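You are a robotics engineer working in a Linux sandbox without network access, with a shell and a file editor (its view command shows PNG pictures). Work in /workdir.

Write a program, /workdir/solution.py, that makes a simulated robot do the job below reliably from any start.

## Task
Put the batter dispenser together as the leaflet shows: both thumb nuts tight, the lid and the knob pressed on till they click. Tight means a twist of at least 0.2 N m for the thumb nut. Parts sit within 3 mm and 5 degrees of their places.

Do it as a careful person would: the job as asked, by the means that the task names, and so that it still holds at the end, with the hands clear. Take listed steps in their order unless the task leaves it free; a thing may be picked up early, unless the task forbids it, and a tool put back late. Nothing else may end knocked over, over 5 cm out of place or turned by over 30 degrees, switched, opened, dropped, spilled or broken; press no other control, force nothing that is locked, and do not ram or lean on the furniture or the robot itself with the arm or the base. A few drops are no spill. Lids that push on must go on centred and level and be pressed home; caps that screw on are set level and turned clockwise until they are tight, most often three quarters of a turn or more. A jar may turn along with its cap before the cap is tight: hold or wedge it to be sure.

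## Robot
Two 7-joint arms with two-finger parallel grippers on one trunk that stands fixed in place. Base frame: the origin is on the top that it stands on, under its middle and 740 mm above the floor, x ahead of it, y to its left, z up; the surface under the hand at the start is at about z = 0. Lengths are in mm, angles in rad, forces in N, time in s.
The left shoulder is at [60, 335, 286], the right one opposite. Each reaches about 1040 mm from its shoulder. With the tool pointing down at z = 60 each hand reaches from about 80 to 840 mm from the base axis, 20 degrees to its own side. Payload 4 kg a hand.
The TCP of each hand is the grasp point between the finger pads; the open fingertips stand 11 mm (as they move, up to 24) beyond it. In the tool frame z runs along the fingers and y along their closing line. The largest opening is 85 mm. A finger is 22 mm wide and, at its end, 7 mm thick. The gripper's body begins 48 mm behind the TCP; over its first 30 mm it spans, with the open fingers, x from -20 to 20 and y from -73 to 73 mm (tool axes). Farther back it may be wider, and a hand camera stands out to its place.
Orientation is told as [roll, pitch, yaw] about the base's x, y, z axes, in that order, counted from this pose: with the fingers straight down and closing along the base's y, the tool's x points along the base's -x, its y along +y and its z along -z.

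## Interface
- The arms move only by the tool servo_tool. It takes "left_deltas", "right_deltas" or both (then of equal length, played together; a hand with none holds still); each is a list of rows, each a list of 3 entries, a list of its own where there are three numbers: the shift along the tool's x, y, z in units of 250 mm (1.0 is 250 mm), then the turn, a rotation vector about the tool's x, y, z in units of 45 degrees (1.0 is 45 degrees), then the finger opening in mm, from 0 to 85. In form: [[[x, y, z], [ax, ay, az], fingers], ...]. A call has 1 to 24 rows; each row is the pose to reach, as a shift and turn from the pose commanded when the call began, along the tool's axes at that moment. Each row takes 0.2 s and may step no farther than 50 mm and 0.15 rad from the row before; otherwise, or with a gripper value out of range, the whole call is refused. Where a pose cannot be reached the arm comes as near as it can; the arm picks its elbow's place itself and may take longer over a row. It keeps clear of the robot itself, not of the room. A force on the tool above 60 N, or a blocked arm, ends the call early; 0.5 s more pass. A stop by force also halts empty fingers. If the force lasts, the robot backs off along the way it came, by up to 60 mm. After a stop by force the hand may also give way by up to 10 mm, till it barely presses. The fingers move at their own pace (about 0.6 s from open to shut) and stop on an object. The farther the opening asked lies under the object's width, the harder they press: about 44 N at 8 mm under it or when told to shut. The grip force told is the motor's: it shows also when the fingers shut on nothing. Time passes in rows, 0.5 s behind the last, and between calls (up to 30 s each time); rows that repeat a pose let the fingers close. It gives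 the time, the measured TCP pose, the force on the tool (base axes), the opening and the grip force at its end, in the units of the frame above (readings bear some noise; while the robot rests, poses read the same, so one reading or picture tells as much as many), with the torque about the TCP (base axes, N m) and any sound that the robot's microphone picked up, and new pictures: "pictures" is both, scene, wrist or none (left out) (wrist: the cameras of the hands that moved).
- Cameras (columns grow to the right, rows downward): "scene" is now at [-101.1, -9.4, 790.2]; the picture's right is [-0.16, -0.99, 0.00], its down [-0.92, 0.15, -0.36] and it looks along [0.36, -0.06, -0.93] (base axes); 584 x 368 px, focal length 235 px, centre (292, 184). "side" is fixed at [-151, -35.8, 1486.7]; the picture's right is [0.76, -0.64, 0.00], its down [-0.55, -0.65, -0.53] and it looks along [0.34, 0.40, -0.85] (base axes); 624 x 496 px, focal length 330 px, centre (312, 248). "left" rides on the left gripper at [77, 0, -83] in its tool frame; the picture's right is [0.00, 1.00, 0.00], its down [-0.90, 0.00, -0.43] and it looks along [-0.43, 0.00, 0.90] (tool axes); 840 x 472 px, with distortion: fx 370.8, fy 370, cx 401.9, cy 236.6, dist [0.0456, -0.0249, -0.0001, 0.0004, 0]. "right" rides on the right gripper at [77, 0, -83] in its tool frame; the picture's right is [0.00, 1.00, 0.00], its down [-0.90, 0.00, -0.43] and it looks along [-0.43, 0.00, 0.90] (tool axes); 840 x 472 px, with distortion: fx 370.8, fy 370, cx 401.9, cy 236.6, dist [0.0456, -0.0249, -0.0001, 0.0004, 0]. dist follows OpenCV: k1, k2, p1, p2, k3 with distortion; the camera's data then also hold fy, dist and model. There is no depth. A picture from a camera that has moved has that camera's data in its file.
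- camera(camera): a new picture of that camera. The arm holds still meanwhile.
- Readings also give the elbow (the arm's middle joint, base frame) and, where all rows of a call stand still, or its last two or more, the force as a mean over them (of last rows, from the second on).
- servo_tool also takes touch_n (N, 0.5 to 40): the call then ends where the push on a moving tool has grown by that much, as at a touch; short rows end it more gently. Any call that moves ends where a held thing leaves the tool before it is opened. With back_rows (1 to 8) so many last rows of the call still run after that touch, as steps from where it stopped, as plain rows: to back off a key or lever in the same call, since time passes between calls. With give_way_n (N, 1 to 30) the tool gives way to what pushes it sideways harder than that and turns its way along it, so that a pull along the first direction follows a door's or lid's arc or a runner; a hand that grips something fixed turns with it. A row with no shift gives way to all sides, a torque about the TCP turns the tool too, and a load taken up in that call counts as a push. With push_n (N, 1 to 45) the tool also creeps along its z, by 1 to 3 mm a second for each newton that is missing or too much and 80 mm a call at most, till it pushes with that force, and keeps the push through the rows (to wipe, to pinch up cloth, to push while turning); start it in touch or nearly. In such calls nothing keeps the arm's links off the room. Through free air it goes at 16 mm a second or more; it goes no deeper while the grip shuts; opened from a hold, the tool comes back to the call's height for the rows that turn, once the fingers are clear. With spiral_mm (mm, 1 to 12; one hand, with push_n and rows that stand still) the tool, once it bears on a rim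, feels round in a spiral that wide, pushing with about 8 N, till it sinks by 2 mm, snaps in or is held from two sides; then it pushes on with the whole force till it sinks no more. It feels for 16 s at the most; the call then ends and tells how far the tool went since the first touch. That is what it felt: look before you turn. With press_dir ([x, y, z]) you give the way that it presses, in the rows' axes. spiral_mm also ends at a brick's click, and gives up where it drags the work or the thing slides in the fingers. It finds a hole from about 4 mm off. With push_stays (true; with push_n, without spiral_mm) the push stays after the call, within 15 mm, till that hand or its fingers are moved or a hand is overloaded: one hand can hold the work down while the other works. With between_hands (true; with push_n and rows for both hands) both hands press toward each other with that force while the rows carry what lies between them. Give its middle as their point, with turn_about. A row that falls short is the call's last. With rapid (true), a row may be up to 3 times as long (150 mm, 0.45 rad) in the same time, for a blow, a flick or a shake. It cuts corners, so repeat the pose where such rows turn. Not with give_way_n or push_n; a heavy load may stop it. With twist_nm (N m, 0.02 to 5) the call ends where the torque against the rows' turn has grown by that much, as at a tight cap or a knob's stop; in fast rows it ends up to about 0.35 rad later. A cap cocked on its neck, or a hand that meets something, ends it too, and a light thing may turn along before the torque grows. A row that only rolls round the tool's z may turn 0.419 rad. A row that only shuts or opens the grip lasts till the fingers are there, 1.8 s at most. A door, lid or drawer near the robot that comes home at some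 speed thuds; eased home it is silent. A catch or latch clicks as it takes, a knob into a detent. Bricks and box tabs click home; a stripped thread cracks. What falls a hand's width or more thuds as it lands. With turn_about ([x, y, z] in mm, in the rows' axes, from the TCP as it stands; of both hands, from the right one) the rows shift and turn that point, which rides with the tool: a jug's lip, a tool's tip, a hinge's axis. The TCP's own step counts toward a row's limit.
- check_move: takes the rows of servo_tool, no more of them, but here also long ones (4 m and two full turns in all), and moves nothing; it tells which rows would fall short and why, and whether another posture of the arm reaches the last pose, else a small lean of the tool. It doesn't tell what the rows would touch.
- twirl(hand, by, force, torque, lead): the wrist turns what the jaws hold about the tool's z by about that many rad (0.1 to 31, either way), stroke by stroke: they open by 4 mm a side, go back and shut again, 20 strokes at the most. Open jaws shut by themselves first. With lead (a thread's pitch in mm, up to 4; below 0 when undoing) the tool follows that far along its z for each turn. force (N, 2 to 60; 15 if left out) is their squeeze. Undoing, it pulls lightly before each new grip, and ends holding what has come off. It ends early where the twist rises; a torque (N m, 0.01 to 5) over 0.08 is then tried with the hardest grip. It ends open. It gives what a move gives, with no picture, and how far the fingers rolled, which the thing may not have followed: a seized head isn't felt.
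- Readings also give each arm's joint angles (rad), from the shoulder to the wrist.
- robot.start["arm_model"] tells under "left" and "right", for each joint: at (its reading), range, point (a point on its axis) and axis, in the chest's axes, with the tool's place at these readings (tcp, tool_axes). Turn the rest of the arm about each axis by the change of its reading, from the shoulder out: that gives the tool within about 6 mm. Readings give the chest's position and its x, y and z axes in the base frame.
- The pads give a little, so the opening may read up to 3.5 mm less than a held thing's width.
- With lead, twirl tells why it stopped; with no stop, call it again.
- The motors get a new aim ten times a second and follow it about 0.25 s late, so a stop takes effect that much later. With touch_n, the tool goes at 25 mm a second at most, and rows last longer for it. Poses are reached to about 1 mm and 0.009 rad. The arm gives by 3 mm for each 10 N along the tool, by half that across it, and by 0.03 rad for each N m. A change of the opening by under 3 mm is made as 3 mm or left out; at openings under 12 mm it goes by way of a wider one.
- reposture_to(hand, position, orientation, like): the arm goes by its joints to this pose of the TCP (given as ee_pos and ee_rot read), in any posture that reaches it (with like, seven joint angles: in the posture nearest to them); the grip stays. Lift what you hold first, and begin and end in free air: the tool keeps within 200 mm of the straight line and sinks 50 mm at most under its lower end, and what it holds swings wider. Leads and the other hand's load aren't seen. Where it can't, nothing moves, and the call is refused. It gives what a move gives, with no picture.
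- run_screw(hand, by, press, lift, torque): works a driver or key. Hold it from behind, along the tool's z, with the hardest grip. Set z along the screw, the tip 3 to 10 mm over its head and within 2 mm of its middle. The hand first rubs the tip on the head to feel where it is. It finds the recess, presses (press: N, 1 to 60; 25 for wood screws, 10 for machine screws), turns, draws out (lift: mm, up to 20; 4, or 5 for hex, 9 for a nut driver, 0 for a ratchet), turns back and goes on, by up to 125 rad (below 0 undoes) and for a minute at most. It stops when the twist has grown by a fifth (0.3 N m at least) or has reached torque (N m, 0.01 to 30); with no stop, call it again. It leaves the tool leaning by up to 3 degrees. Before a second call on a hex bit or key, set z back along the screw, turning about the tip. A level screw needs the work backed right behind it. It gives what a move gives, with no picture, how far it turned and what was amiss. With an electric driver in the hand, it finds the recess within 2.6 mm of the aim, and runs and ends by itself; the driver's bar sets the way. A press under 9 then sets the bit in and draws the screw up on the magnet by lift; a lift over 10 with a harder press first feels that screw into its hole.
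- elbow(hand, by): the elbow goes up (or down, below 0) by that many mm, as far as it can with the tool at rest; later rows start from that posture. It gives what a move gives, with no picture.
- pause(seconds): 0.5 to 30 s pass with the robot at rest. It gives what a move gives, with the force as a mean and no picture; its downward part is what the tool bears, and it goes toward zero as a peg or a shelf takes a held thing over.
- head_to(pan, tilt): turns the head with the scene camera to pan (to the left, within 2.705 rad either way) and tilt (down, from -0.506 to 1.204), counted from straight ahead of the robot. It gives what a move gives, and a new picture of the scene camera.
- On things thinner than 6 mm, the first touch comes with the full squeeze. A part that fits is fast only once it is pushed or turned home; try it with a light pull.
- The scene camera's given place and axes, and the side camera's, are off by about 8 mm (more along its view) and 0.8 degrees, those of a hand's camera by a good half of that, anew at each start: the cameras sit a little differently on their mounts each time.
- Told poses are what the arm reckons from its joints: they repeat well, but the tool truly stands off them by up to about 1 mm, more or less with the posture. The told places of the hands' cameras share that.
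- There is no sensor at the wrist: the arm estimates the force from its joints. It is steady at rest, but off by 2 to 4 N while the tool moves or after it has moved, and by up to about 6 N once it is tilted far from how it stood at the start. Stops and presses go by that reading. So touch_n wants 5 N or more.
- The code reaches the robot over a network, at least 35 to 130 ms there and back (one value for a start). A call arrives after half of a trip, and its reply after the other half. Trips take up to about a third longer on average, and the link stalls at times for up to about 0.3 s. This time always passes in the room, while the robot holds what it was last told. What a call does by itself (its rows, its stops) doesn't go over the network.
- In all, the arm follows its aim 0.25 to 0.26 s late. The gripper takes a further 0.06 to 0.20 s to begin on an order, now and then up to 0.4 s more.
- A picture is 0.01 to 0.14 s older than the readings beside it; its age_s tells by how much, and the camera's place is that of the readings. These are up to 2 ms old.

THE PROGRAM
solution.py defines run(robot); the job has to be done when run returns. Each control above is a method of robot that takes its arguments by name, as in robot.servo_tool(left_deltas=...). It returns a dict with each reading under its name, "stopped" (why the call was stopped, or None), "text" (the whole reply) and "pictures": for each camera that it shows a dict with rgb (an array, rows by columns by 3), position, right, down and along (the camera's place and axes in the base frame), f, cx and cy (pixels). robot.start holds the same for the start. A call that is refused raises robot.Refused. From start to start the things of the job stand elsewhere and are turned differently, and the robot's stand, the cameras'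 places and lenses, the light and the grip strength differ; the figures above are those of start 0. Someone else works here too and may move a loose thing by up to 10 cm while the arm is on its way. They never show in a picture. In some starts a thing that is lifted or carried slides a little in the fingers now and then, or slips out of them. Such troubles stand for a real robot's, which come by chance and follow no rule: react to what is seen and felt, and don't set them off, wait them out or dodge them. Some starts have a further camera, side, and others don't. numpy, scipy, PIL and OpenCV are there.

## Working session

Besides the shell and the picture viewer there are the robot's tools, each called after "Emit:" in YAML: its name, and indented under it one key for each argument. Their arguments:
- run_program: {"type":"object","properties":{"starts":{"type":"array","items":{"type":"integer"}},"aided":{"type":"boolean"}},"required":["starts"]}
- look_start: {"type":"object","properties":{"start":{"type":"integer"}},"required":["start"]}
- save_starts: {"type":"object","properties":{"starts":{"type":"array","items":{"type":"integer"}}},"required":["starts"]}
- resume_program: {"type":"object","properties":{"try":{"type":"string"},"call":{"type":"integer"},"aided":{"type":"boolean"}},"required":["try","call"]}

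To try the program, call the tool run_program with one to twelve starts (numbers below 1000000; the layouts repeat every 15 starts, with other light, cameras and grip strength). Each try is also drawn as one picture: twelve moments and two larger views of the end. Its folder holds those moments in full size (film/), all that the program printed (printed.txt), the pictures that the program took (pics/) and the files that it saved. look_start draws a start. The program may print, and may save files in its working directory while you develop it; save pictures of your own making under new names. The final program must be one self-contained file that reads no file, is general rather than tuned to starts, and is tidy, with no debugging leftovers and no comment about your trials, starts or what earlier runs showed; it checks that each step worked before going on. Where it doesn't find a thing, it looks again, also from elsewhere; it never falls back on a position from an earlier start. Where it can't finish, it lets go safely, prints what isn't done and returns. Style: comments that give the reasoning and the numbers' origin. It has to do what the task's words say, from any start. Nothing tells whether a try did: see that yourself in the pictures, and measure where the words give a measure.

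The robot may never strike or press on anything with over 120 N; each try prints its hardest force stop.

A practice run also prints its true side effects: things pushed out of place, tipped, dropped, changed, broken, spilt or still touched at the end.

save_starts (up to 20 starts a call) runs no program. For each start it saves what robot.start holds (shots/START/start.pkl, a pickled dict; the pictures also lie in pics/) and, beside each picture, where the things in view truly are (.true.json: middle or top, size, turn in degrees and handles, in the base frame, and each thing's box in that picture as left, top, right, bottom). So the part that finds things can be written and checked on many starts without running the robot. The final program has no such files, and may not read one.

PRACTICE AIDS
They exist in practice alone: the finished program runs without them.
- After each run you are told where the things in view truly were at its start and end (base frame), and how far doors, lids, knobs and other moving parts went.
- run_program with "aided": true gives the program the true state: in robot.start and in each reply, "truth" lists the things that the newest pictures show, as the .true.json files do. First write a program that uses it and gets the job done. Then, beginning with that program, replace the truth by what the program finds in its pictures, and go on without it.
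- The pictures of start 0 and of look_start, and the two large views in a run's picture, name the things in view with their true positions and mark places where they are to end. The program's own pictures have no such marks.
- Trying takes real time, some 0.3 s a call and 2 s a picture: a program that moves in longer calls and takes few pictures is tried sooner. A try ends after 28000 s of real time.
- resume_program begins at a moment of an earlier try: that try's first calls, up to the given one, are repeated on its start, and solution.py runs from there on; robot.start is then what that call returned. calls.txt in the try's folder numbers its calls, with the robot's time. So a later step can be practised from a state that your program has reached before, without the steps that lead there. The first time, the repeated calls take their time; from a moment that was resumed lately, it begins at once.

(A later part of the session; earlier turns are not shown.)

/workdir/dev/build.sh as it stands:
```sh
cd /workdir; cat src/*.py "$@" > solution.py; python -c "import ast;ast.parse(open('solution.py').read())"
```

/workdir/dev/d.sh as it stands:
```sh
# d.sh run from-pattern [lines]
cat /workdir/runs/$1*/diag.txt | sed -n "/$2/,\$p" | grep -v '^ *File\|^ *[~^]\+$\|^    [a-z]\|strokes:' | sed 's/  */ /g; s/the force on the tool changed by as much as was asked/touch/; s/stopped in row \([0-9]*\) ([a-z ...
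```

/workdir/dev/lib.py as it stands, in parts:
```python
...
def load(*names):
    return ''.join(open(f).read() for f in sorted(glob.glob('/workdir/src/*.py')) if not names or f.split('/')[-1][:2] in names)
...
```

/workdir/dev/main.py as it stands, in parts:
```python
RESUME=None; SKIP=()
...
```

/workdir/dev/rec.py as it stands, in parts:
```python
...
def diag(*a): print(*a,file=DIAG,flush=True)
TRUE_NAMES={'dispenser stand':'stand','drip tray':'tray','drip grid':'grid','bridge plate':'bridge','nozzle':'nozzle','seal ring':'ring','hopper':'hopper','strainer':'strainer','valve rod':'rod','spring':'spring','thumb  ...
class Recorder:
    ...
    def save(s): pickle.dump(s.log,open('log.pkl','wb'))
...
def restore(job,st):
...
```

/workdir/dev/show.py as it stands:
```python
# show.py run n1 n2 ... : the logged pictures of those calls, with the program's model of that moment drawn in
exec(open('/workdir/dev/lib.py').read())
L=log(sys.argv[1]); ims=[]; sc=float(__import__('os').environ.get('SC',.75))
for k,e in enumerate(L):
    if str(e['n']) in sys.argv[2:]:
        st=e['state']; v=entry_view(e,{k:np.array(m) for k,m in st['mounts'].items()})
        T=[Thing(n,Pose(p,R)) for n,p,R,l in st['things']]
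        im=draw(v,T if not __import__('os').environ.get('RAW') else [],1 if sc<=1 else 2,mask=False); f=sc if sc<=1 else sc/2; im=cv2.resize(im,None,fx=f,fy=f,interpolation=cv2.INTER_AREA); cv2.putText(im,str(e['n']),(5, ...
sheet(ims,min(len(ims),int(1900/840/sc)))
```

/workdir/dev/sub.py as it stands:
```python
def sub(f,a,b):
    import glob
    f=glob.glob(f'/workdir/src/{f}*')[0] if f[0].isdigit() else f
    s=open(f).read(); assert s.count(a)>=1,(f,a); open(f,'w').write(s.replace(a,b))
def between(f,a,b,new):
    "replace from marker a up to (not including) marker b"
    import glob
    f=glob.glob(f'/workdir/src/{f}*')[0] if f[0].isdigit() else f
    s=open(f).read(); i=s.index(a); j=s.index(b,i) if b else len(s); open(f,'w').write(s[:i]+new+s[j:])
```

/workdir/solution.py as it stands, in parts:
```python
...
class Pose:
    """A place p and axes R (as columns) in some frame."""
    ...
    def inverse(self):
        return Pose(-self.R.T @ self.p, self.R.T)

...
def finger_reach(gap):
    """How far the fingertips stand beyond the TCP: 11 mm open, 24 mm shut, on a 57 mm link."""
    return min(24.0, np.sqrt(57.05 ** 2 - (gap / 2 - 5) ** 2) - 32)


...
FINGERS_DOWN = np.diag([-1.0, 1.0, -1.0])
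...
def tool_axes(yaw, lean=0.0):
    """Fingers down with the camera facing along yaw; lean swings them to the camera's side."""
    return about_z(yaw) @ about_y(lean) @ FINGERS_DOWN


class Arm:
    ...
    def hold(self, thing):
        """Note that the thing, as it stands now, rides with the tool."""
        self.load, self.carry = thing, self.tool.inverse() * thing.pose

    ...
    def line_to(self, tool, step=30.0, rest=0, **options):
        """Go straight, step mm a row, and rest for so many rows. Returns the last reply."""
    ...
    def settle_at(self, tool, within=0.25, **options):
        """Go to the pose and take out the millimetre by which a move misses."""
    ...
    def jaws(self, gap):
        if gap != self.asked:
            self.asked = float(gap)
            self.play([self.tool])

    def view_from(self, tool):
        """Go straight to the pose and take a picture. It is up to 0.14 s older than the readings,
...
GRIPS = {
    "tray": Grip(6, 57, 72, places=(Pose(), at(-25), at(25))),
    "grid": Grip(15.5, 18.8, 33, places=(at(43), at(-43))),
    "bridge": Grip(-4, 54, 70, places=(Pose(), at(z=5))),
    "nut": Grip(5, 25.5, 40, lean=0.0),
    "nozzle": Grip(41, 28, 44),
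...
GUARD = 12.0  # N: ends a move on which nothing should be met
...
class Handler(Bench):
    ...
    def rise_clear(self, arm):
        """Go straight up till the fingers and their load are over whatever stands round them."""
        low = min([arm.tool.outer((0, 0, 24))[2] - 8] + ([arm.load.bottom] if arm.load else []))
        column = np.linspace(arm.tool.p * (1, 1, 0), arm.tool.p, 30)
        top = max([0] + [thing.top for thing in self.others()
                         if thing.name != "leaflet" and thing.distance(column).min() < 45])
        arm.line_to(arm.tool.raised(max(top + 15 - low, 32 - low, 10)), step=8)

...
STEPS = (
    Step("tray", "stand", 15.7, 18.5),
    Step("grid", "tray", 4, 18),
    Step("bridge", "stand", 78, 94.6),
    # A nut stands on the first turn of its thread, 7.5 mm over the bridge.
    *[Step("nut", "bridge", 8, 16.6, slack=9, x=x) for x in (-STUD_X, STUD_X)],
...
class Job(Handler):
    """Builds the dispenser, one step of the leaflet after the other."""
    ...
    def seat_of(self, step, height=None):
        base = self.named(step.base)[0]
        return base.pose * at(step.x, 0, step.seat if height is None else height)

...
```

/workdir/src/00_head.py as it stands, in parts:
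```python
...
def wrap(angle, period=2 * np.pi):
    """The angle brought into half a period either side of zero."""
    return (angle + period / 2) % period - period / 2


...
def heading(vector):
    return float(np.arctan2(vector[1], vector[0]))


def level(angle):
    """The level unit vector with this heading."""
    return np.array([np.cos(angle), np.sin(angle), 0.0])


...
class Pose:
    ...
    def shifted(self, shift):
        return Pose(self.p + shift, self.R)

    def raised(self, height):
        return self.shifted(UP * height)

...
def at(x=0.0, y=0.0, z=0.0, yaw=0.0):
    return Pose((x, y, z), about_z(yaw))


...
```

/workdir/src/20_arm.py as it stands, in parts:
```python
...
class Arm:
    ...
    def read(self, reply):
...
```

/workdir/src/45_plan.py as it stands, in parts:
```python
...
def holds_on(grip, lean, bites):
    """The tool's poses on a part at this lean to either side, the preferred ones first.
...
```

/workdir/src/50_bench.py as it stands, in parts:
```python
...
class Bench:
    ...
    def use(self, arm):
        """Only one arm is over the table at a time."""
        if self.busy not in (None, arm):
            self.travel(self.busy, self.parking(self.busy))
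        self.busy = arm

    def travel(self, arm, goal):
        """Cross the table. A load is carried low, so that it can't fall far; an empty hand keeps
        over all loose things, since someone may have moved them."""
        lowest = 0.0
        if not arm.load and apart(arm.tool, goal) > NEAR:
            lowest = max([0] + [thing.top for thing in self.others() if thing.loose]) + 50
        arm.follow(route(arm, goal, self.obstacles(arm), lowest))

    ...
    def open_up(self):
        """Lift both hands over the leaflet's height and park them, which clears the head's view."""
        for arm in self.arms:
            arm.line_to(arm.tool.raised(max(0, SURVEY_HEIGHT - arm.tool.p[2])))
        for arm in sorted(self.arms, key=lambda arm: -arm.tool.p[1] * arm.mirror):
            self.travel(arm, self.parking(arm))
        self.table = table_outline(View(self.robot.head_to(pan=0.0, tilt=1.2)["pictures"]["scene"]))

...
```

```bash
cd /workdir && sh dev/d.sh 032_start101 '== step 6' 60
```

```text
== step 6 ring call 272 t 818 real 514
 [278] confirm ring x2 sup 0.86/0.87 moved [0.1 0.4 0.1] [0 0 0] at [758.1 321.3 0.1] err [0.1 -0.7 0.1]
 [279] take ring x1 sup 0.87 moved [0 0.2 -0.3] [0 0 0] at [758.1 321.5 -0.2] err [0.1 -0.5 -0.2]
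 [279] confirm ring x3 sup 0.85/0.86 moved [0 0.1 -0.1] [0 0 0] at [758.1 321.3 0 ] err [0.1 -0.7 0 ]
 [282] took ring left lean 0 gap 9.6
 [286] NOTE heard: thud | z 198.4 F [2.8, 0.8, 0.1] gap 0.0
 [286] NOTE stopped (left hand): the held thing left the tool | z 198.4 F [2.8, 0.8, 0.1] gap 0.0
 [286] set_in raised Slipped: it left the fingers
== step 6 ring call 288 t 847 real 531
 [301] find ring 0.08 [267 332 4] t0 | 0.07 [259 325 4] t0 | 
 [301] find ring stand
 [301] find ring leaflet
 [301] find ring 0.29 [244 344 15] t0 | lid
 [301] find ring bridge
 [301] find ring grid
 [306] find ring 0.88 [239 353 4] t0 | 0.37 [239 353 4] t0 | 
 [306] find ring 0.09 [238 346 15] t0 | lid
 [311] confirm ring x2 sup 0.93/0.92 moved [-1.1 -0.2 -0.2] [0 0 0] at [237.7 352.7 -0.2] err [-0.3 -0.3 -0.2] truetilt 180
 [312] take ring x1 sup 0.93 moved [0.1 0.3 -0.1] [0 0 0] at [237.8 353 -0.2] err [-0.2 0 -0.2] truetilt 180
 [312] confirm ring x3 sup 0.91/0.92 moved [0 0 0.1] [0 0 0] at [237.7 352.7 -0.1] err [-0.3 -0.3 -0.1] truetilt 180
 [317] take raised Trouble: the fingers missed the ring
== step 6 ring call 319 t 901 real 562
 [325] confirm ring x2 sup 0.95/0.95 moved [-3.6 -1.9 -0.4] [0 0 0] at [234.1 350.8 -0.5] 
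 [326] take ring x1 sup 0.95 moved [0.1 -0.1 0.1] [0 0 0] at [234.2 350.8 -0.4] 
 [326] confirm ring x3 sup 0.94/0.94 moved [0 -0.1 0.1] [0 0 0] at [234.2 350.7 -0.4] 
 [335] take raised Trouble: the fingers missed the ring
== step 6 ring call 337 t 940 real 579
 [340] confirm ring x2 sup 0.93/0.93 moved [1.5 -5.1 0.1] [0 0 0] at [235.7 345.7 -0.2] 
 [341] take ring x1 sup 0.96 moved [-0.3 0.1 -0.1] [0 0 0] at [235.4 345.7 -0.4] 
 [341] confirm ring x3 sup 0.90/0.91 moved [-0.1 0.2 -0.2] [0 0 0] at [235.6 345.8 -0.5] 
 [347] take raised Trouble: the fingers missed the ring
== step 6 ring call 349 t 956 real 589
 [355] confirm ring x2 sup 0.92/0.92 moved [1 -3.2 0.3] [0 0 0] at [236.6 342.6 -0.1] err [-0.4 -0.4 -0.1] truetilt 180
 [356] take ring x1 sup 0.95 moved [0.1 -0.1 -0.4] [0 0 0] at [236.7 342.6 -0.5] err [-0.3 -0.4 -0.5] truetilt 180
 [356] confirm ring x3 sup 0.88/0.89 moved [0.1 0 -0.2] [0 0 0] at [236.6 342.6 -0.4] err [-0.4 -0.4 -0.4] truetilt 180
 [361] take raised Trouble: the fingers missed the ring
== step 6 ring call 363 t 990 real 606
 [366] confirm ring x2 sup 0.87/0.88 moved [-1.5 -4.4 0.2] [0 0 0] at [235.2 338.2 -0.1] err [-0.8 -0.8 -0.1] truetilt 180
 [367] take ring x1 sup 0.95 moved [0.4 0.3 0 ] [0 0 0] at [235.6 338.5 -0.2] err [-0.4 -0.5 -0.2] truetilt 180
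 [367] confirm ring x3 sup 0.86/0.86 moved [0 -0.2 0.3] [0 0 0] at [235.1 338 0.1] err [-0.9 -1 0.1] truetilt 180
 [372] take raised Trouble: the fingers missed the ring
== step 6 ring call 374 t 1005 real 615
== step 6 ring call 376 t 1025 real 640
Traceback (most recent call last):
<run_path>.Trouble: no grip reaches the ring
```

```bash
cd /workdir && sh dev/d.sh 032_start102 '== step 6' 30
```

```text
== step 6 ring call 258 t 838 real 518
 [264] confirm ring x2 sup 0.90/0.89 moved [-0.8 -1 0.1] [0 0 0] at [758.3 322.4 0.1] err [0.3 -0.6 0.1]
 [265] take ring x1 sup 0.89 moved [-0.2 0 0 ] [0 0 0] at [758.2 322.4 0.1] err [0.2 -0.6 0.1]
 [265] confirm ring x3 sup 0.88/0.88 moved [0 0 0.1] [0 0 0] at [758.3 322.4 0.2] err [0.3 -0.6 0.2]
 [270] took ring left lean 0 gap 10.0
 [273] check_load ring x1 sup 0.81/0.86 moved [0 0.1 0.9] [0 -0.2 0 ] at [417.4 166.4 145.4] err [0.4 -0.5 0.4]
 [274] check_load ring x1 sup 0.79/0.84 moved [-0.1 0 0.2] [0 -0.2 0 ] at [396.2 70.3 145.9] err [0.2 -0.8 0.9] truetilt 1
 [274] sight_base nozzle x2 sup 0.57 moved [0.2 -0.1 0.3] [0 0 0] at [434.3 100.5 60.3] err [0.3 -0.5 0.3]
 [277] check_load ring x1 sup 0.84/0.84 moved [-0.1 0.1 0.1] [0 -0.1 0 ] at [434.8 101.3 125.2] err [-0.2 -0.7 0.2]
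 [277] sight_base nozzle x3 sup 0.58 moved [-0.1 0.1 0.4] [0 0 0] at [434.1 100.5 60.4] err [0.1 -0.5 0.4]
 [285] set in, over seat by [0.3 1 21.9]
 [291] NOTE r13: touch | z 136.3 F [3.5, 2.2, 2.0] gap 30.8
 [295] NOTE r9: touch | z 145.7 F [-0.9, -0.7, -0.9] gap 30.0
 [301] NOTE r12: touch | z 139.7 F [0.7, -0.1, 1.7] gap 30.0
 [306] confirm ring x2 sup 0.24/0.24 moved [-2 -5 -0.1] [0 0 0] at [432.1 95.6 95.9] err [-16.9 -20.4 -6.1] truetilt 67
 [306] check_seated raised Trouble: the ring isn't where it was
== step 6 ring call 308 t 909 real 563
 [312] find ring 0.11 [472 175 4] t0 | 0.07 [484 177 4] t0 | 
 [312] find ring stand
 [312] find ring 0.39 [449 119 90] t0 | 0.15 [449 117 90] t0 | bridge
 [312] find ring grid
 [316] find ring 
 [316] find ring stand
 [316] find ring bridge
 [316] find ring grid
 [331] find ring 
 [331] find ring stand
 [331] find ring leaflet
 [331] find ring block
 [331] find ring lid
```

```bash
cd /workdir && RAW=1 SC=0.75 python dev/show.py 032_start102 274 277 305 306 && cp pics/m.png pics/a.png; grep -n "^ *\(27[7-9]\|28[0-9]\|29[0-9]\|30[0-3]\)\b" runs/032_start102/calls.txt | cut -c1-200 | head -30; sh dev/d.sh 032_start103 '== step 6' 12;  sh dev/d.sh 032_start104 '== step 6' 14
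```

```text
277:277 868.2 s servo_tool
278:278 869.2 s servo_tool
279:279 869.9 s servo_tool
280:280 870.7 s servo_tool
281:281 871.4 s servo_tool
282:282 872.2 s servo_tool
283:283 873.0 s servo_tool
284:284 873.7 s servo_tool
285:285 874.5 s servo_tool
286:286 876.0 s servo_tool
287:287 877.4 s servo_tool
288:288 878.3 s servo_tool
289:289 879.1 s servo_tool
290:290 879.9 s servo_tool
291:291 883.1 s servo_tool
292:292 884.2 s servo_tool
293:293 887.6 s servo_tool
294:294 888.3 s servo_tool
295:295 890.7 s servo_tool
296:296 891.6 s servo_tool
297:297 895.0 s servo_tool
298:298 895.8 s servo_tool
299:299 896.6 s servo_tool
300:300 897.4 s servo_tool
301:301 900.3 s servo_tool
302:302 901.4 s servo_tool
303:303 902.6 s servo_tool
== step 6 ring call 331 t 948 real 577
 [337] confirm ring x2 sup 0.90/0.91 moved [-0.4 -0.2 -0.1] [0 0 0] at [675 263.1 -0.1] err [0 -0.9 -0.1]
 [338] take ring x1 sup 0.92 moved [0.2 0.2 0.2] [0 0 0] at [675.2 263.3 0 ] err [0.2 -0.7 0 ]
 [338] confirm ring x3 sup 0.89/0.89 moved [0 0.1 -0.1] [0 0 0] at [675 263.2 -0.2] err [0 -0.8 -0.2]
 [344] took ring left lean 0 gap 10.8
 [350] check_load ring x1 sup 0.81/0.83 moved [0.1 0.2 0 ] [0.1 -0.1 0 ] at [377.6 256.3 144.9] err [0.6 -0.7 -0.1] truetilt 1
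 [351] check_load ring x1 sup 0.87/0.87 moved [0 0 0.1] [0 0 -0] at [379.3 158.3 145 ] err [0.3 -0.7 0 ] truetilt 1
 [351] sight_base nozzle x2 sup 0.72 moved [-0.1 0 -0.1] [0 0 0] at [409.2 196.9 59.9] err [0.2 -0.1 -0.1]
 [354] check_load ring x1 sup 0.88/0.88 moved [0 0.1 0 ] [0 0 -0] at [409.4 197.4 125 ] err [0.4 -0.6 0 ] truetilt 1
 [354] sight_base nozzle x3 sup 0.73 moved [0 0 -0.1] [0 0 0] at [409.2 196.9 59.9] err [0.2 -0.1 -0.1]
 [362] set in, over seat by [-0.9 0.3 21.2]
 [374] confirm ring x2 sup 0.81/0.83 moved [0.1 -0.8 -0.2] [0 0 0] at [409.3 196.2 95.8] err [0.3 -0.8 -0.2]
== step 6 ring call 292 t 912 real 538
 [298] confirm ring x2 sup 0.87/0.87 moved [0.4 0.9 0 ] [0 0 0] at [731.4 233.7 0 ] err [-0.6 -1.3 0 ]
 [299] take ring x1 sup 0.90 moved [-0.1 0.1 0.1] [0 0 0] at [731.3 233.8 0.1] err [-0.7 -1.2 0.1]
 [299] confirm ring x3 sup 0.87/0.87 moved [0 0 0.1] [0 0 0] at [731.4 233.7 0.1] err [-0.6 -1.3 0.1]
 [304] took ring left lean 0 gap 10.9
 [309] check_load ring x1 sup 0.80/0.83 moved [0.1 0.2 -0.1] [0 -0.1 0 ] at [367.5 240.2 144.8] err [-0.4 -0.9 -0.2] truetilt 1
 [310] check_load ring x1 sup 0.77/0.80 moved [0.1 0 -0.1] [0 -0.1 0 ] at [350.5 144.6 145.4] err [-0.5 -0.4 0.4]
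 [310] sight_base nozzle x2 sup 0.63 moved [0.2 0 0.4] [0 0 0] at [387.9 176 60.4] err [-0.1 0 0.4]
 [313] check_load ring x1 sup 0.81/0.82 moved [-0.1 0.1 0.1] [0 0 -0] at [387.3 175.1 125.9] err [-0.7 -0.9 -0.1]
 [313] sight_base nozzle x3 sup 0.65 moved [0 0 0.3] [0 0 0] at [387.9 176 60.3] err [-0.1 0 0.3]
 [318] set in, over seat by [0 0.2 21.6]
 [328] confirm ring x2 sup 0.75/0.75 moved [0.4 -0.4 0.7] [0 0 0] at [388.3 175.6 96.7] err [-0.7 -0.4 0.7]
== step 7 hopper call 328 t 967 real 572
 [334] confirm hopper x2 sup 0.67/0.67 moved [1 -0.6 0 ] [0 0 0] at [164.3 101.2 0 ] err [-0.7 0.2 0 ]
```

View /workdir/pics/m.png

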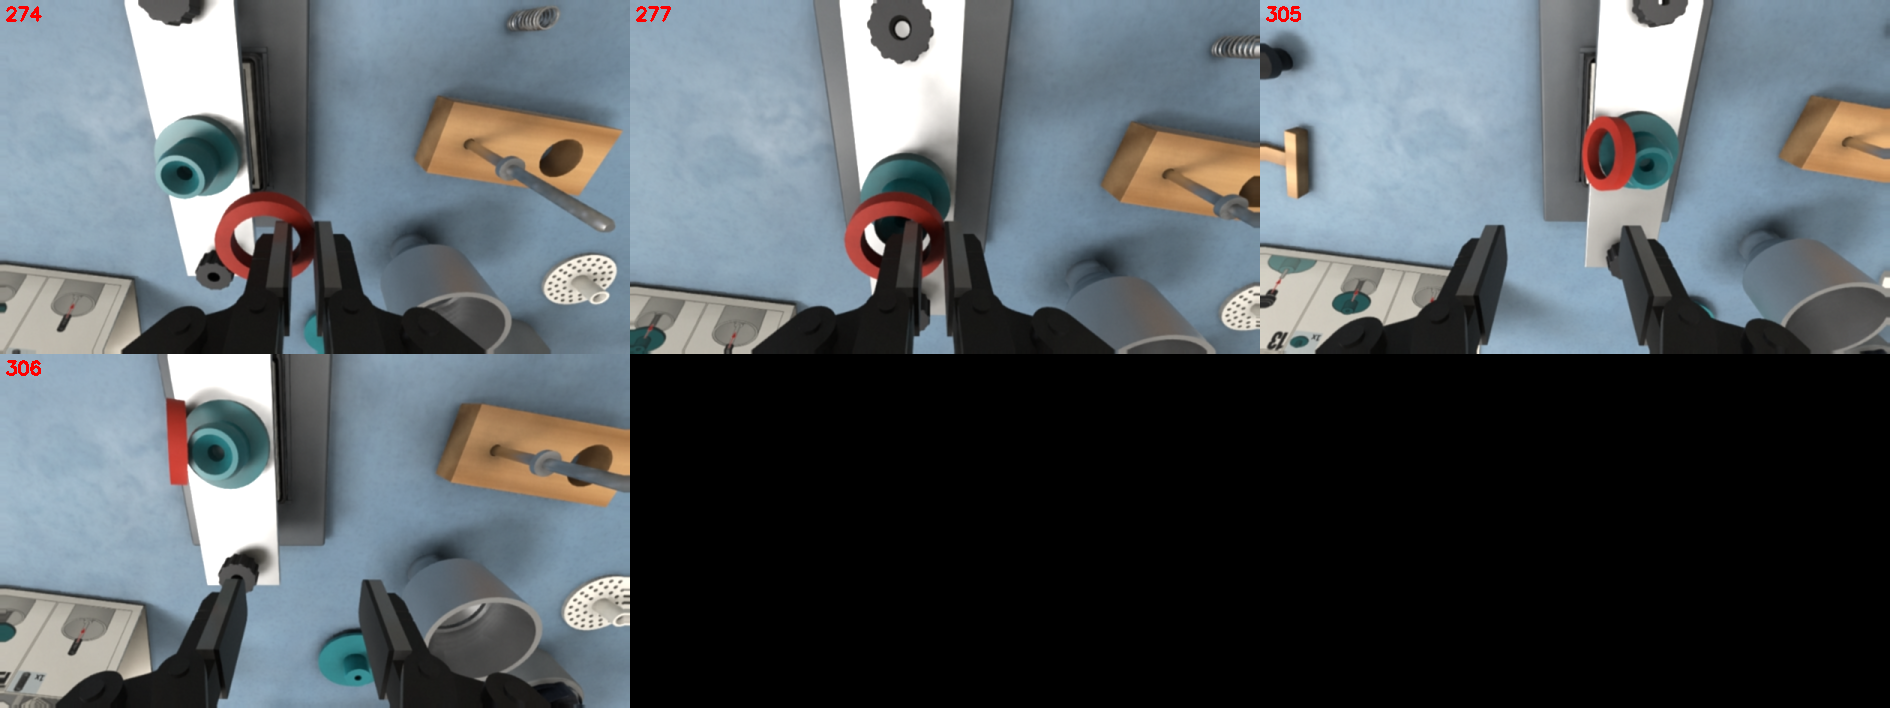

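```bash
cd /workdir && sh dev/d.sh 032_start103 '== step 3' 16; echo ...;  sh dev/d.sh 032_start103 '== step 7' 12;echo ...; sh dev/d.sh 032_start103 '== step 10' 200 | grep -v 'find spring [a-z]\|find spring $' | head -70
```

```text
== step 3 nut call 151 t 296 real 194
 [157] confirm nut x2 sup 0.61/0.64 moved [-0.2 0 0.6] [0 0 0] at [614.2 187.6 0.6] err [0.2 -0.4 0.6]
 [158] take nut x1 sup 0.03 moved [0.1 0.5 0 ] [0 0 0] at [614.3 188.1 0.6] err [-51.7 34.1 0.6]
 [158] take raised Trouble: the nut has just been moved
== step 3 nut call 160 t 307 real 200
 [163] confirm nut x2 sup 0.00/0.01 moved [1.9 4.7 0 ] [0 0 0] at [616.1 192.3 0.6] err [-49.9 38.3 0.6]
 [163] take raised Trouble: the nut isn't where it was
== step 3 nut call 165 t 313 real 204
 [168] confirm nut x2 sup 0.65/0.60 moved [8.8 -4.7 0.1] [0 0 0] at [622.6 65.3 0.1] err [-0.4 -0.7 0.1]
 [169] take nut x1 sup 0.61 moved [0.9 -0.1 0.9] [0 0 0] at [623.5 65.2 1 ] err [0.5 -0.8 1 ]
 [169] confirm nut x3 sup 0.62/0.63 moved [0 0.1 -0.2] [0 0 0] at [622.6 65.3 -0.1] err [-0.4 -0.7 -0.1]
 [174] took nut left lean 0 gap 24.0
 [177] NOTE stopped (left hand): the held thing left the tool | z 63.8 F [-0.7, 1.8, 1.3] gap 0.0
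== step 3 nut call 179 t 331 real 215
 [189] find nut 0.76 [666 153 9] t0 | 0.66 [582 119 12] t89 | 
 [189] find nut 0.36 [480 110 28] t53 | 0.33 [471 103 25] t0 | stand
...
== step 7 hopper call 374 t 1003 real 612
 mount right [-0.02 -0.29 2.05] [-5.8 5.3 -5.4]
 [394] confirm hopper x2 sup 0.73/0.74 moved [0.5 -0.2 0.5] [0 0 0] at [168.7 212.8 0.5] err [0.7 -0.2 0.5]
 [395] take hopper x1 sup 0.69 moved [0 -0.1 0 ] [0 0 0] at [168.7 212.7 0.5] err [0.7 -0.3 0.5]
 [395] confirm hopper x3 sup 0.72/0.73 moved [0 0 0] [0 0 0] at [168.7 212.8 0.5] err [0.7 -0.2 0.5]
 [402] took hopper right lean 0 gap 5.1
 [405] check_load hopper x1 sup 0.02/0.23 moved [5.6 0.2 21.4] [0.3 -5.4 0.2] at [337.5 173.3 166.3] tilt 5.4 err [-9.9 3.3 44.1] truetilt 10
 [405] set_in raised Trouble: the hopper doesn't sit in the fingers as it should
 [410] NOTE r17: touch | z 121.1 F [1.6, -3.4, 0.9] gap 4.9
== step 7 hopper call 412 t 1080 real 655
 [415] confirm hopper x2 sup 0.70/0.72 moved [1 -4.1 0.7] [0 0 0] at [259.2 155.5 0.7] err [0.2 0.5 0.7]
 [416] take hopper x1 sup 0.60 moved [-0.3 -0.1 -0.1] [0 0 0] at [258.9 155.4 0.6] err [-0.1 0.4 0.6]
...
== step 10 spring call 503 t 1222 real 765
 [509] confirm spring x2 sup 0.62/0.46 moved [-1 0.6 -0.3] [0 0 0] at [295.4 80.2 -0.3] err [0.4 -0.8 -0.3]
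 [510] take spring x1 sup 0.65 moved [-0.2 0.2 -0.5] [0 0 0] at [295.2 80.4 -0.7] err [0.2 -0.6 -0.7]
 [510] confirm spring x3 sup 0.64/0.63 moved [0 0 -0.1] [0 0 0] at [295.4 80.3 -0.4] err [0.4 -0.7 -0.4]
 [516] took spring left lean 0 gap 14.9
 [519] NOTE stopped (left hand): the held thing left the tool | z 123.7 F [-2.2, 1.9, 0.4] gap 11.9
 [519] set_in raised Slipped: it left the fingers
== step 10 spring call 521 t 1245 real 777
 [523] find spring 0.82 [280 105 7] t89 | 0.82 [280 105 7] t89 | 
 [523] find spring 0.56 [431 90 23] t89 | 0.56 [431 90 23] t89 | stand
 [523] find spring 0.34 [290 -65 37] t89 | 0.34 [290 -65 37] t89 | block
 [523] find spring 0.40 [455 120 93] t89 | 0.40 [455 120 93] t89 | bridge
 [525] find spring 0.48 [279 106 7] t89 | 0.47 [279 107 7] t89 | 
 [537] confirm spring x2 sup 0.29/0.39 moved [5.2 -3.7 -8.8] [4.4 12.5 -7.4] at [293.1 90.2 -4.9] tilt 78.5 err [3.7 -3.2 -8.7] truetilt 90
 [537] take raised Trouble: the spring isn't where it was
== step 10 spring call 539 t 1284 real 799
 [553] find spring 0.72 [280 106 7] t89 | 0.72 [280 106 7] t89 | 
 [553] find spring 0.43 [309 235 23] t89 | 0.43 [309 235 23] t89 | stand
 [553] find spring 0.33 [411 147 102] t0 | 0.33 [411 147 102] t180 | bridge
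 [558] find spring 0.50 [279 106 7] t89 | 0.48 [279 106 7] t89 | 
 [570] confirm spring x2 sup 0.37/0.45 moved [1.5 0.1 -0.5] [0 0 -0.7] at [291.4 94.3 6.6] tilt 90.0 err [0.5 -0.1 -0.4] truetilt 90
 [570] take raised Trouble: the spring isn't where it was
== step 10 spring call 572 t 1349 real 832
 [586] find spring 0.72 [280 105 7] t89 | 0.72 [280 105 7] t89 | 
 [586] find spring 0.46 [306 228 23] t89 | 0.46 [306 228 23] t89 | stand
 [586] find spring 0.35 [413 148 102] t0 | 0.34 [413 148 102] t180 | bridge
 [591] find spring 0.50 [279 106 7] t89 | 0.50 [279 106 7] t89 | 
 [602] confirm spring x2 sup 0.51/0.55 moved [0.1 0.8 -1 ] [0 0 -0.1] at [268.1 118.1 6.1] tilt 90.0 err [-0.8 0.6 -0.9] truetilt 90
 [603] take spring x1 sup 0.34 moved [0.6 -0.8 -1 ] [0 0 0] at [268.7 117.3 5 ] tilt 90.0 err [-0.2 -0.2 -2 ] truetilt 90
 [603] confirm spring x3 sup 0.38/0.42 moved [0.5 -0.7 -0.2] [0 0 0.2] at [268.5 117.4 5.9] tilt 90.0 err [-0.3 -0.1 -1.1] truetilt 90
 [603] take raised Trouble: the spring isn't where it was
== step 10 spring call 605 t 1415 real 864
 [619] find spring 0.60 [280 105 7] t89 | 0.60 [280 105 7] t89 | 
 [619] find spring 0.46 [306 228 23] t89 | 0.46 [306 228 23] t89 | stand
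 [619] find spring 0.36 [334 242 93] t89 | 0.36 [334 242 93] t89 | bridge
 [624] find spring 0.48 [279 107 7] t89 | 0.48 [279 107 7] t89 | 
 [635] confirm spring x2 sup 0.49/0.52 moved [0.5 0.1 -0.4] [0 0 0.4] at [268 118 6.7] tilt 90.0 err [-0.7 0.7 -0.3] truetilt 90
 [636] take spring x1 sup 0.37 moved [0.6 -0.7 -0.1] [0 0 0] at [268.6 117.3 6.5] tilt 90.0 err [-0.1 -0.1 -0.5] truetilt 90
 [636] confirm spring x3 sup 0.41/0.46 moved [0.3 -0.4 -0.2] [0 0 0.1] at [268.3 117.6 6.5] tilt 90.0 err [-0.4 0.3 -0.5] truetilt 90
 [636] take raised Trouble: the spring isn't where it was
== step 10 spring call 638 t 1483 real 895
 [652] find spring 0.73 [280 106 7] t89 | 0.73 [280 106 7] t89 | 
 [652] find spring 0.43 [306 228 23] t89 | 0.43 [306 228 23] t89 | stand
 [652] find spring 0.34 [335 242 93] t89 | 0.34 [335 242 93] t89 | bridge
 [657] find spring 0.52 [279 106 7] t89 | 0.52 [279 106 7] t89 | 
 [669] confirm spring x2 sup 0.26/0.38 moved [5.4 -3.1 -8.7] [1.6 13.3 -6.8] at [293.7 90 -4.3] tilt 80.2 err [4.3 -3.3 -8.6] truetilt 90
 [669] take raised Trouble: the spring isn't where it was
== step 10 spring call 671 t 1551 real 924
 [685] find spring 0.74 [280 106 7] t89 | 0.74 [280 106 7] t89 | 
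 [685] find spring 0.43 [309 235 23] t89 | 0.43 [309 235 23] t89 | stand
 [685] find spring 0.27 [337 241 102] t180 | 0.27 [337 241 102] t180 | bridge
 [689] find spring 0.49 [279 106 7] t89 | 0.49 [279 106 7] t89 | 
 [700] confirm spring x2 sup 0.53/0.58 moved [0.3 0.5 -0.4] [0 0 -0] at [268.2 117.9 6.7] tilt 90.0 err [-0.6 0.4 -0.3] truetilt 90
 [701] take spring x1 sup 0.37 moved [0.4 -0.6 -0.5] [0 0 0] at [268.6 117.3 6.2] tilt 90.0 err [-0.3 -0.2 -0.8] truetilt 90
 [701] confirm spring x3 sup 0.46/0.50 moved [0 -0.1 -0.1] [0 0 -0.2] at [268.3 117.8 6.6] tilt 90.0 err [-0.6 0.3 -0.4] truetilt 90
 [706] took spring right lean 59 gap 14.3
 [707] NOTE r5: the held thing left the tool | z 61.5 F [-0.4, -2.0, 1.0] gap 10.8
== step 10 spring call 709 t 1621 real 954
 [722] find spring 0.76 [318 155 7] t89 | 0.76 [318 155 7] t89 | 
 [722] find spring 0.48 [423 145 32] t180 | 0.48 [423 145 32] t180 | stand
 [722] find spring 0.08 [337 -30 37] t89 | 0.08 [337 -30 37] t89 | block
 [722] find spring 0.30 [334 243 102] t0 | 0.30 [334 243 102] t180 | bridge
 [725] find spring 0.53 [317 153 16] t180 | 0.53 [317 153 16] t0 | 
Traceback (most recent call last):
<run_path>.Trouble: no grip reaches the spring
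```

```bash
cd /workdir && cat > dev/exp.py <<'EOF'
# exp.py RUN N file : solution that restores the logged state nearest before call N and runs experiment(job) from file
import sys,pickle,glob,subprocess
run,n=sys.argv[1],int(sys.argv[2])
L=pickle.load(open(glob.glob(f'/workdir/runs/{run}*/log.pkl')[0],'rb')); e=[e for e in L if e['n']<=n][-1]
ck=glob.glob(f'/workdir/runs/{run}*/ck_{n}.pkl'); st=pickle.load(open(ck[0],'rb'))[1] if ck else e['state']
rd={k:v for k,v in e['read'].items() if k.endswith(('ee_pos','ee_rot'))}
subprocess.run(f'sh /workdir/dev/build.sh dev/rec.py dev/main.py dev/exprun.py {sys.argv[3]}',shell=True)
open('/workdir/solution.py','a').write(f'\nRESUME={(st,rd,n)!r}\n'+'\n'.join(sys.argv[4:])+'\n')
EOF
cat > dev/exprun.py <<'EOF'
def true_of(name,near=None):
    T=[t for t in REC.truth if TRUE_NAMES.get(t['name'])==name]
    if near is not None: T.sort(key=lambda t:np.linalg.norm(np.array(t['centre'])-near))
    return (T[0]['centre'],'tilt',T[0]['tilt']) if T else None
def run(robot):
    global REC,T0
    REC=Recorder(robot); T0=time.time(); np.set_printoptions(suppress=True,precision=2,linewidth=200)
    job=REC.job=Job(REC); st,rd,REC.n=RESUME; restore(job,st)
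    for a in job.arms:
        if a.side in st['load']:
            then=Pose(rd[a.side+'_ee_pos'],Rotation.from_euler('xyz',rd[a.side+'_ee_rot']).as_matrix()@FINGERS_DOWN)
            t=job.things[st['load'][a.side]]; t.pose=a.tool*then.inverse()*t.pose; a.hold(t); a.asked=GRIPS[t.name].ask
    try: experiment(job)
    except Exception as e:
        diag(traceback.format_exc()); print('FAILED',repr(e))
    print('real',round(time.time()-T0)); REC.save()
EOF
cat > dev/x1.py <<'EOF'
def experiment(job):
    arm=job.busy; step=STEPS[6]; ring=arm.load; arm.load=None
    def peek(tag):
        arm.view_from(arm.tool); print(REC.n,tag,true_of('ring'),true_of('nozzle'),'tool',arm.tool.p,'gap',arm.gap,'F',arm.force)
    peek('held'); arm.jaws(20); peek('open'); job.rise_clear(arm); peek('risen'); gap=30; arm.jaws(gap)
    def tool_at(height, yaw): return Pose(job.seat_of(step, height + 8 + finger_reach(gap)).p, tool_axes(yaw))
    yaw=arm.tool.yaw; arm.settle_at(tool_at(step.entry+4,yaw),within=0.5); peek('over')
    for h in (52,48,44,41,38):
        arm.line_to(tool_at(h,yaw),step=2,touch_n=GUARD); peek('push %d %s'%(h,bool(arm.stopped)))
    arm.line_to(tool_at(64,yaw),step=8); peek('up')
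EOF
python dev/exp.py 032_start102 285 dev/x1.py
```

```text
(no output)
```

Emit:
resume_program:
  try: "032_start102"
  call: 285
  aided: true

```text
start 102: the program ran to its end; ended at 899 s after 23 calls; force stops 0; side effects: none; picture: runs/033_start102/film.png
truly, at the start (base frame, mm): dispenser stand middle [433.0, 101.0, 48.0], turned -34.0 degrees; drip tray middle [257.0, 294.0, 9.0], turned 66.0 degrees; drip grid middle [596.0, 182.0, 14.0], turned -17.0 degrees; bridge plate middle [607.0, 410.0, 18.0], turned 36.0 degrees; nozzle middle [294.0, -197.0, 30.0], turned 70.0 degrees; seal ring middle [758.0, 323.0, 4.0], turned -87.0 degrees; hopper middle [215.0, 31.0, 50.0], turned 127.0 degrees; strainer middle [66.0, -115.0, 14.0], turned 171.0 degrees; valve rod middle [316.0, -55.0, 72.0], turned 47.0 degrees; spring middle [374.0, -128.0, 16.0], turned -28.0 degrees; thumb nut middle [320.0, 47.0, 9.0], turned 120.0 degrees; thumb nut middle [476.0, 293.0, 9.0], turned 124.0 degrees; hopper lid middle [147.0, 161.0, 17.0], turned 145.0 degrees; lift knob middle [630.0, 311.0, 14.0], turned -159.0 degrees; drying block middle [286.0, -88.0, 15.0], turned 47.0 degrees; leaflet middle [425.0, 539.0, 133.0], turned 47.0 degrees
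truly, at the end (base frame, mm): dispenser stand middle [433.0, 101.0, 48.0], turned -34.0 degrees; drip tray middle [433.0, 101.0, 25.0], turned -33.0 degrees; drip grid middle [433.0, 102.0, 34.0], turned -33.0 degrees; bridge plate middle [434.0, 101.0, 82.0], turned -34.0 degrees; nozzle middle [433.0, 101.0, 90.0], turned 96.0 degrees; seal ring middle [441.0, 113.0, 114.0], turned -64.0 degrees; hopper middle [215.0, 31.0, 50.0], turned 127.0 degrees; strainer middle [66.0, -115.0, 14.0], turned 171.0 degrees; valve rod middle [316.0, -55.0, 72.0], turned 47.0 degrees; spring middle [374.0, -128.0, 16.0], turned -28.0 degrees; thumb nut middle [501.0, 55.0, 95.0], turned 81.0 degrees; thumb nut middle [365.0, 146.0, 95.0], turned 70.0 degrees; hopper lid middle [147.0, 161.0, 17.0], turned 145.0 degrees; lift knob middle [630.0, 311.0, 14.0], turned -159.0 degrees; drying block middle [286.0, -88.0, 15.0], turned 47.0 degrees; wooden rest middle [607.0, 410.0, 7.0], turned 36.0 degrees
286 held ([434.0, 101.0, 121.0], 'tilt', 0) ([434.0, 101.0, 90.0], 'tilt', 0) tool [425.   87.8 144.2] gap 9.6 F [-0.3  2.6 -2.8]
288 open ([435.0, 104.0, 121.0], 'tilt', 3) ([434.0, 102.0, 91.0], 'tilt', 2) tool [424.8  87.6 144.6] gap 20.0 F [-1.1  2.1 -2.7]
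290 risen ([436.0, 106.0, 149.0], 'tilt', 1) ([434.0, 102.0, 90.0], 'tilt', 0) tool [424.9  88.5 172.6] gap 20.0 F [ 0.5 -1.9 -3.8]
296 over ([448.0, 123.0, 133.0], 'tilt', 1) ([434.0, 102.0, 90.0], 'tilt', 0) tool [433.8 101.1 155.6] gap 30.0 F [ 1.3  0.8 -1. ]
298 push 52 False ([448.0, 121.0, 120.0], 'tilt', 15) ([433.0, 100.0, 90.0], 'tilt', 0) tool [434.7 100.5 144.7] gap 30.4 F [1.5 1.5 2.7]
300 push 48 False ([444.0, 116.0, 112.0], 'tilt', 58) ([433.0, 100.0, 91.0], 'tilt', 3) tool [434.6 100.3 139.8] gap 31.2 F [1.7 4.2 2.5]
302 push 44 False ([445.0, 117.0, 110.0], 'tilt', 61) ([433.0, 100.0, 90.0], 'tilt', 0) tool [435.2 101.6 137.4] gap 31.6 F [1.9 4.3 5.1]
304 push 41 False ([445.0, 117.0, 110.0], 'tilt', 61) ([433.0, 100.0, 90.0], 'tilt', 0) tool [435.1 101.2 135.3] gap 32.0 F [1.5 6.6 9.2]
306 push 38 False ([445.0, 117.0, 110.0], 'tilt', 61) ([433.0, 100.0, 90.0], 'tilt', 0) tool [435.5 100.9 129.8] gap 32.0 F [6.  7.9 8.7]
308 up ([441.0, 113.0, 114.0], 'tilt', 52) ([433.0, 101.0, 90.0], 'tilt', 0) tool [430.1  97.5 151.6] gap 30.0 F [ 0.7 -1.3 -2.3]
real 24
```

```bash
cd /workdir && cat > dev/zoom.py <<'EOF'
# zoom.py run x0 y0 x1 y1 scale n... : raw crops
import sys,pickle,glob,cv2,numpy as np
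L=pickle.load(open(glob.glob(f'/workdir/runs/{sys.argv[1]}*/log.pkl')[0],'rb')); x0,y0,x1,y1=map(int,sys.argv[2:6]); sc=float(sys.argv[6]); ims=[]
for e in L:
    if str(e['n']) in sys.argv[7:]:
        im=cv2.resize(cv2.imdecode(e['pic']['png'],1)[y0:y1,x0:x1,::-1],None,fx=sc,fy=sc,interpolation=cv2.INTER_CUBIC); im=(255*(im/255.)**.7).astype(np.uint8); cv2.putText(im,str(e['n']),(5,20),0,.6,(0,0,255),2); ims.append(im)
c=min(len(ims),max(1,1900//ims[0].shape[1]))
while len(ims)%c: ims.append(ims[0]*0)
cv2.imwrite('/workdir/pics/m.png',np.vstack([np.hstack(ims[r:r+c]) for r in range(0,len(ims),c)]))
EOF
python dev/zoom.py 033 250 220 490 420 1.9 286 288 290 296
```

```text
(no output)
```

View /workdir/pics/m.png

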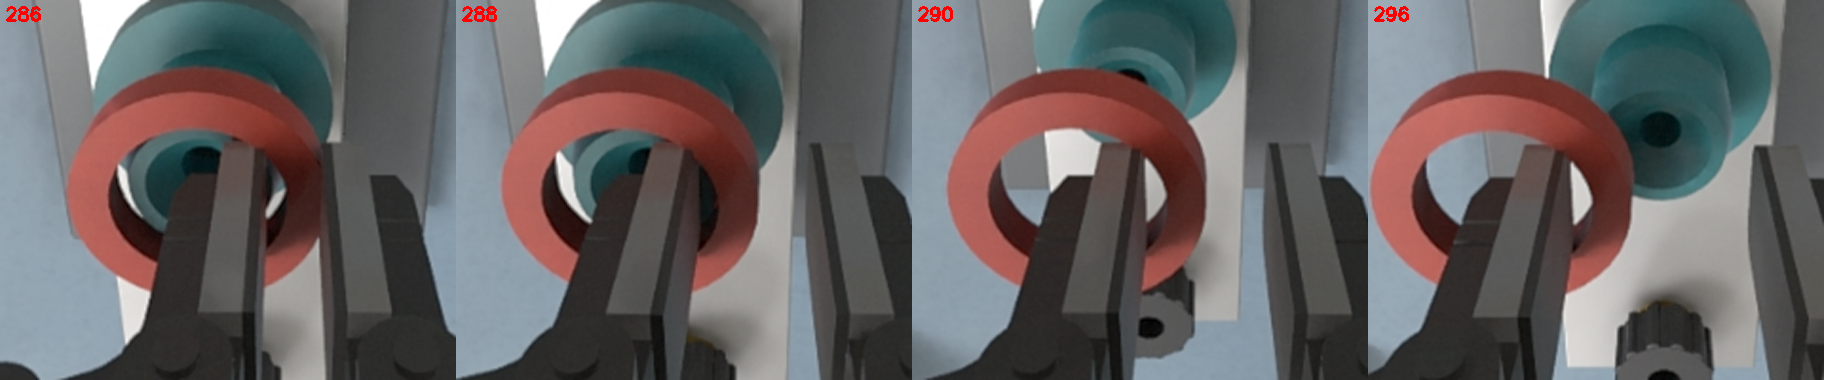

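```bash
cd /workdir && grep -H "took ring" runs/*/diag.txt | cut -c1-100; grep -l "ring" runs/02*/printed.txt | while read f; do echo $f; head -c 700 $f; done 2>/dev/null | head -60
```

```text
runs/015_start10/diag.txt:   [276] took ring right lean 0 gap 40.0
runs/015_start10/diag.txt:   [359] took ring right lean 0 gap 39.5
runs/015_start10/diag.txt:   [444] took ring right lean 0 gap 40.0
runs/018_start10/diag.txt:   [124] took ring right lean 0 gap 30.0
runs/025_start10/diag.txt:   [124] took ring right lean 0 gap 10.8
runs/029_start10/diag.txt:   [124] took ring right lean 0 gap 10.5
runs/030_start3/diag.txt:   [157] took ring left lean 0 gap 10.5
runs/030_start5/diag.txt:   [125] took ring left lean 0 gap 10.7
runs/032_start101/diag.txt:   [282] took ring left lean 0 gap 9.6
runs/032_start102/diag.txt:   [270] took ring left lean 0 gap 10.0
runs/032_start103/diag.txt:   [344] took ring left lean 0 gap 10.8
runs/032_start104/diag.txt:   [304] took ring left lean 0 gap 10.9
runs/020_start10/printed.txt
start 1 tcp [ 375.  -229.5  175.4] gap 51.2 sq 0.1 F [-1.2 -0.4 -1.6] | ([376.0, -231.0, 115.0], 23) ([376.0, -229.0, 90.0], 0)
[{'name': 'seal ring', 'centre': [376.0, -231.0, 115.0], 'size': [42.0, 42.0, 8.0], 'yaw': -179.0, 'tilt': 23, 'foot_top_z': [101.0, 129.0]}]
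side 3 tcp [ 364.  -180.8  174.9] gap 51.2 sq 0.0 F [-0.6 -0.8 -0.3] | ([376.0, -231.0, 115.0], 23) ([376.0, -229.0, 90.0], 0)
side 5 tcp [ 386.5 -278.3  175.1] gap 51.2 sq 0.0 F [-1.5  2.  -0.3] | ([376.0, -231.0, 115.0], 23) ([376.0, -229.0, 90.0], 0)
side 7 tcp [ 375.  -229.4  175.9] gap 51.2 sq 0.1 F [-1.6 -0.9 -0.7] | ([376.0, -231.0, 115.0], 23) ([376.0, -229.0, 90.0], 0)
down 146 False 10 tcp [ 375.4 -229.7  145.6] gap runs/025_start10/printed.txt
ring: the ring isn't seated; trying again
ring: no grip reaches the ring; trying again
ring: no grip reaches the ring; trying again
ring: no grip reaches the ring; trying again
ring: no grip reaches the ring; trying again
ring: no grip reaches the ring; trying again
ring: no grip reaches the ring; trying again
FAILED after 2 Trouble('no grip reaches the ring')
real 248 cpu 187
```

```bash
cd /workdir && cat > dev/x2.py <<'EOF'
def true_of(name):
    T=[t for t in REC.truth if TRUE_NAMES.get(t['name'])==name]; return T[0] if T else None
def run(robot):
    global REC
    REC=Recorder(robot); np.set_printoptions(suppress=True,precision=1,linewidth=200)
    job=REC.job=Job(REC); rng=np.random.default_rng(1); REC.truth=robot.start['truth']
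    p=np.array(true_of('ring')['centre'],float); arm=job.arms[0]
    job.open_up(); way=heading(p-arm.shoulder)+np.pi; job.use(arm); job.travel(arm,Pose((*p[:2],370),tool_axes(way))); arm.jaws(24)
    arm.line_to(Pose((*p[:2],60),tool_axes(way)))
    for ask in [9.5]*14+[8]*10+[0]*12:
        arm.view_from(arm.tool); t=true_of('ring'); yaw=way+rng.uniform(-.6,.6)
        tool=at(*t['centre'][:2],0,yaw)*holds_on(GRIPS['ring'],0,(8,))[0]
        tool=tool.shifted(level(yaw)*rng.uniform(-.7,.7))
        arm.settle_at(tool.raised(20),within=1.5); arm.settle_at(tool,step=5,within=.5); arm.jaws(ask); g,sq=arm.gap,arm.squeeze
        arm.view_from(arm.tool.raised(6)); a=true_of('ring'); g2=arm.gap
        arm.jaws(20); arm.view_from(arm.tool.raised(20)); b=true_of('ring')
        print(ask,'rel',round(wrap(np.degrees(yaw)-t['yaw'],90)),'gap',g,g2,'sq',sq,'z',a['centre'][2],'tilt',a['tilt'],'STUCK' if b['centre'][2]>8 else '')
        if b['centre'][2]>8:
            for k in range(3):
                arm.line_to(tool.raised(-3.5),step=5); arm.line_to(arm.tool.shifted(level(yaw)*2)); arm.view_from(arm.tool.raised(25))
                if true_of('ring')['centre'][2]<8: break
            else: print('still stuck'); break
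        arm.jaws(24); arm.line_to(Pose((*arm.tool.p[:2],60),arm.tool.R))
    REC.save()
EOF
sh dev/build.sh dev/rec.py dev/x2.py
```

```text
(no output)
```

Emit:
run_program:
  starts: [102]
  aided: true

```text
start 102: the program crashed; ended at 41 s after 11 calls; force stops 0; side effects: none; picture: runs/034_start102/film.png
truly, at the start (base frame, mm): dispenser stand middle [433.0, 101.0, 48.0], turned -34.0 degrees; drip tray middle [257.0, 294.0, 9.0], turned 66.0 degrees; drip grid middle [596.0, 182.0, 14.0], turned -17.0 degrees; bridge plate middle [607.0, 410.0, 18.0], turned 36.0 degrees; nozzle middle [294.0, -197.0, 30.0], turned 70.0 degrees; seal ring middle [758.0, 323.0, 4.0], turned -87.0 degrees; hopper middle [215.0, 31.0, 50.0], turned 127.0 degrees; strainer middle [66.0, -115.0, 14.0], turned 171.0 degrees; valve rod middle [316.0, -55.0, 72.0], turned 47.0 degrees; spring middle [374.0, -128.0, 16.0], turned -28.0 degrees; thumb nut middle [320.0, 47.0, 9.0], turned 120.0 degrees; thumb nut middle [476.0, 293.0, 9.0], turned 124.0 degrees; hopper lid middle [147.0, 161.0, 17.0], turned 145.0 degrees; lift knob middle [630.0, 311.0, 14.0], turned -159.0 degrees; drying block middle [286.0, -88.0, 15.0], turned 47.0 degrees; leaflet middle [425.0, 539.0, 133.0], turned 47.0 degrees
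truly, at the end (base frame, mm): dispenser stand middle [433.0, 101.0, 48.0], turned -34.0 degrees; drip tray middle [257.0, 294.0, 9.0], turned 66.0 degrees; drip grid middle [596.0, 182.0, 14.0], turned -17.0 degrees; bridge plate middle [607.0, 410.0, 18.0], turned 36.0 degrees; nozzle middle [294.0, -197.0, 30.0], turned 70.0 degrees; seal ring middle [758.0, 323.0, 4.0], turned -87.0 degrees; hopper middle [215.0, 31.0, 50.0], turned 127.0 degrees; strainer middle [66.0, -115.0, 14.0], turned 171.0 degrees; valve rod middle [316.0, -55.0, 72.0], turned 47.0 degrees; spring middle [374.0, -128.0, 16.0], turned -28.0 degrees; thumb nut middle [320.0, 47.0, 9.0], turned 120.0 degrees; thumb nut middle [476.0, 293.0, 9.0], turned 124.0 degrees; hopper lid middle [147.0, 161.0, 17.0], turned 145.0 degrees; lift knob middle [630.0, 311.0, 14.0], turned -159.0 degrees; leaflet middle [425.0, 539.0, 133.0], turned 47.0 degrees
Traceback (most recent call last):
  File "solution.py", line 1890, in run
    job.open_up(); way=heading(p-arm.shoulder)+np.pi; job.use(arm); job.travel(arm,Pose((*p[:2],370),tool_axes(way))); arm.jaws(24)
                                                                    ~~~~~~~~~~^^^^^^^^^^^^^^^^^^^^^^^^^^^^^^^^^^^^^^^
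  File "solution.py", line 1160, in travel
    arm.follow(route(arm, goal, self.obstacles(arm), lowest))
               ~~~~~^^^^^^^^^^^^^^^^^^^^^^^^^^^^^^^^^^^^^^^^
  File "solution.py", line 1102, in route
    raise Trouble(f"no clear way for the {arm.side} arm")
<run_path>.Trouble: no clear way for the left arm
```

```bash
cd /workdir && python - <<'EOF'
exec(open('dev/sub.py').read())
sub('dev/x2.py',"job.travel(arm,Pose((*p[:2],370),tool_axes(way))); arm.jaws(24)","job.travel(arm,Pose((450,200,370),tool_axes(way))); arm.jaws(24); arm.line_to(Pose((600,220,200),tool_axes(way)))")
EOF
sh dev/build.sh dev/rec.py dev/x2.py
```

```text
(no output)
```

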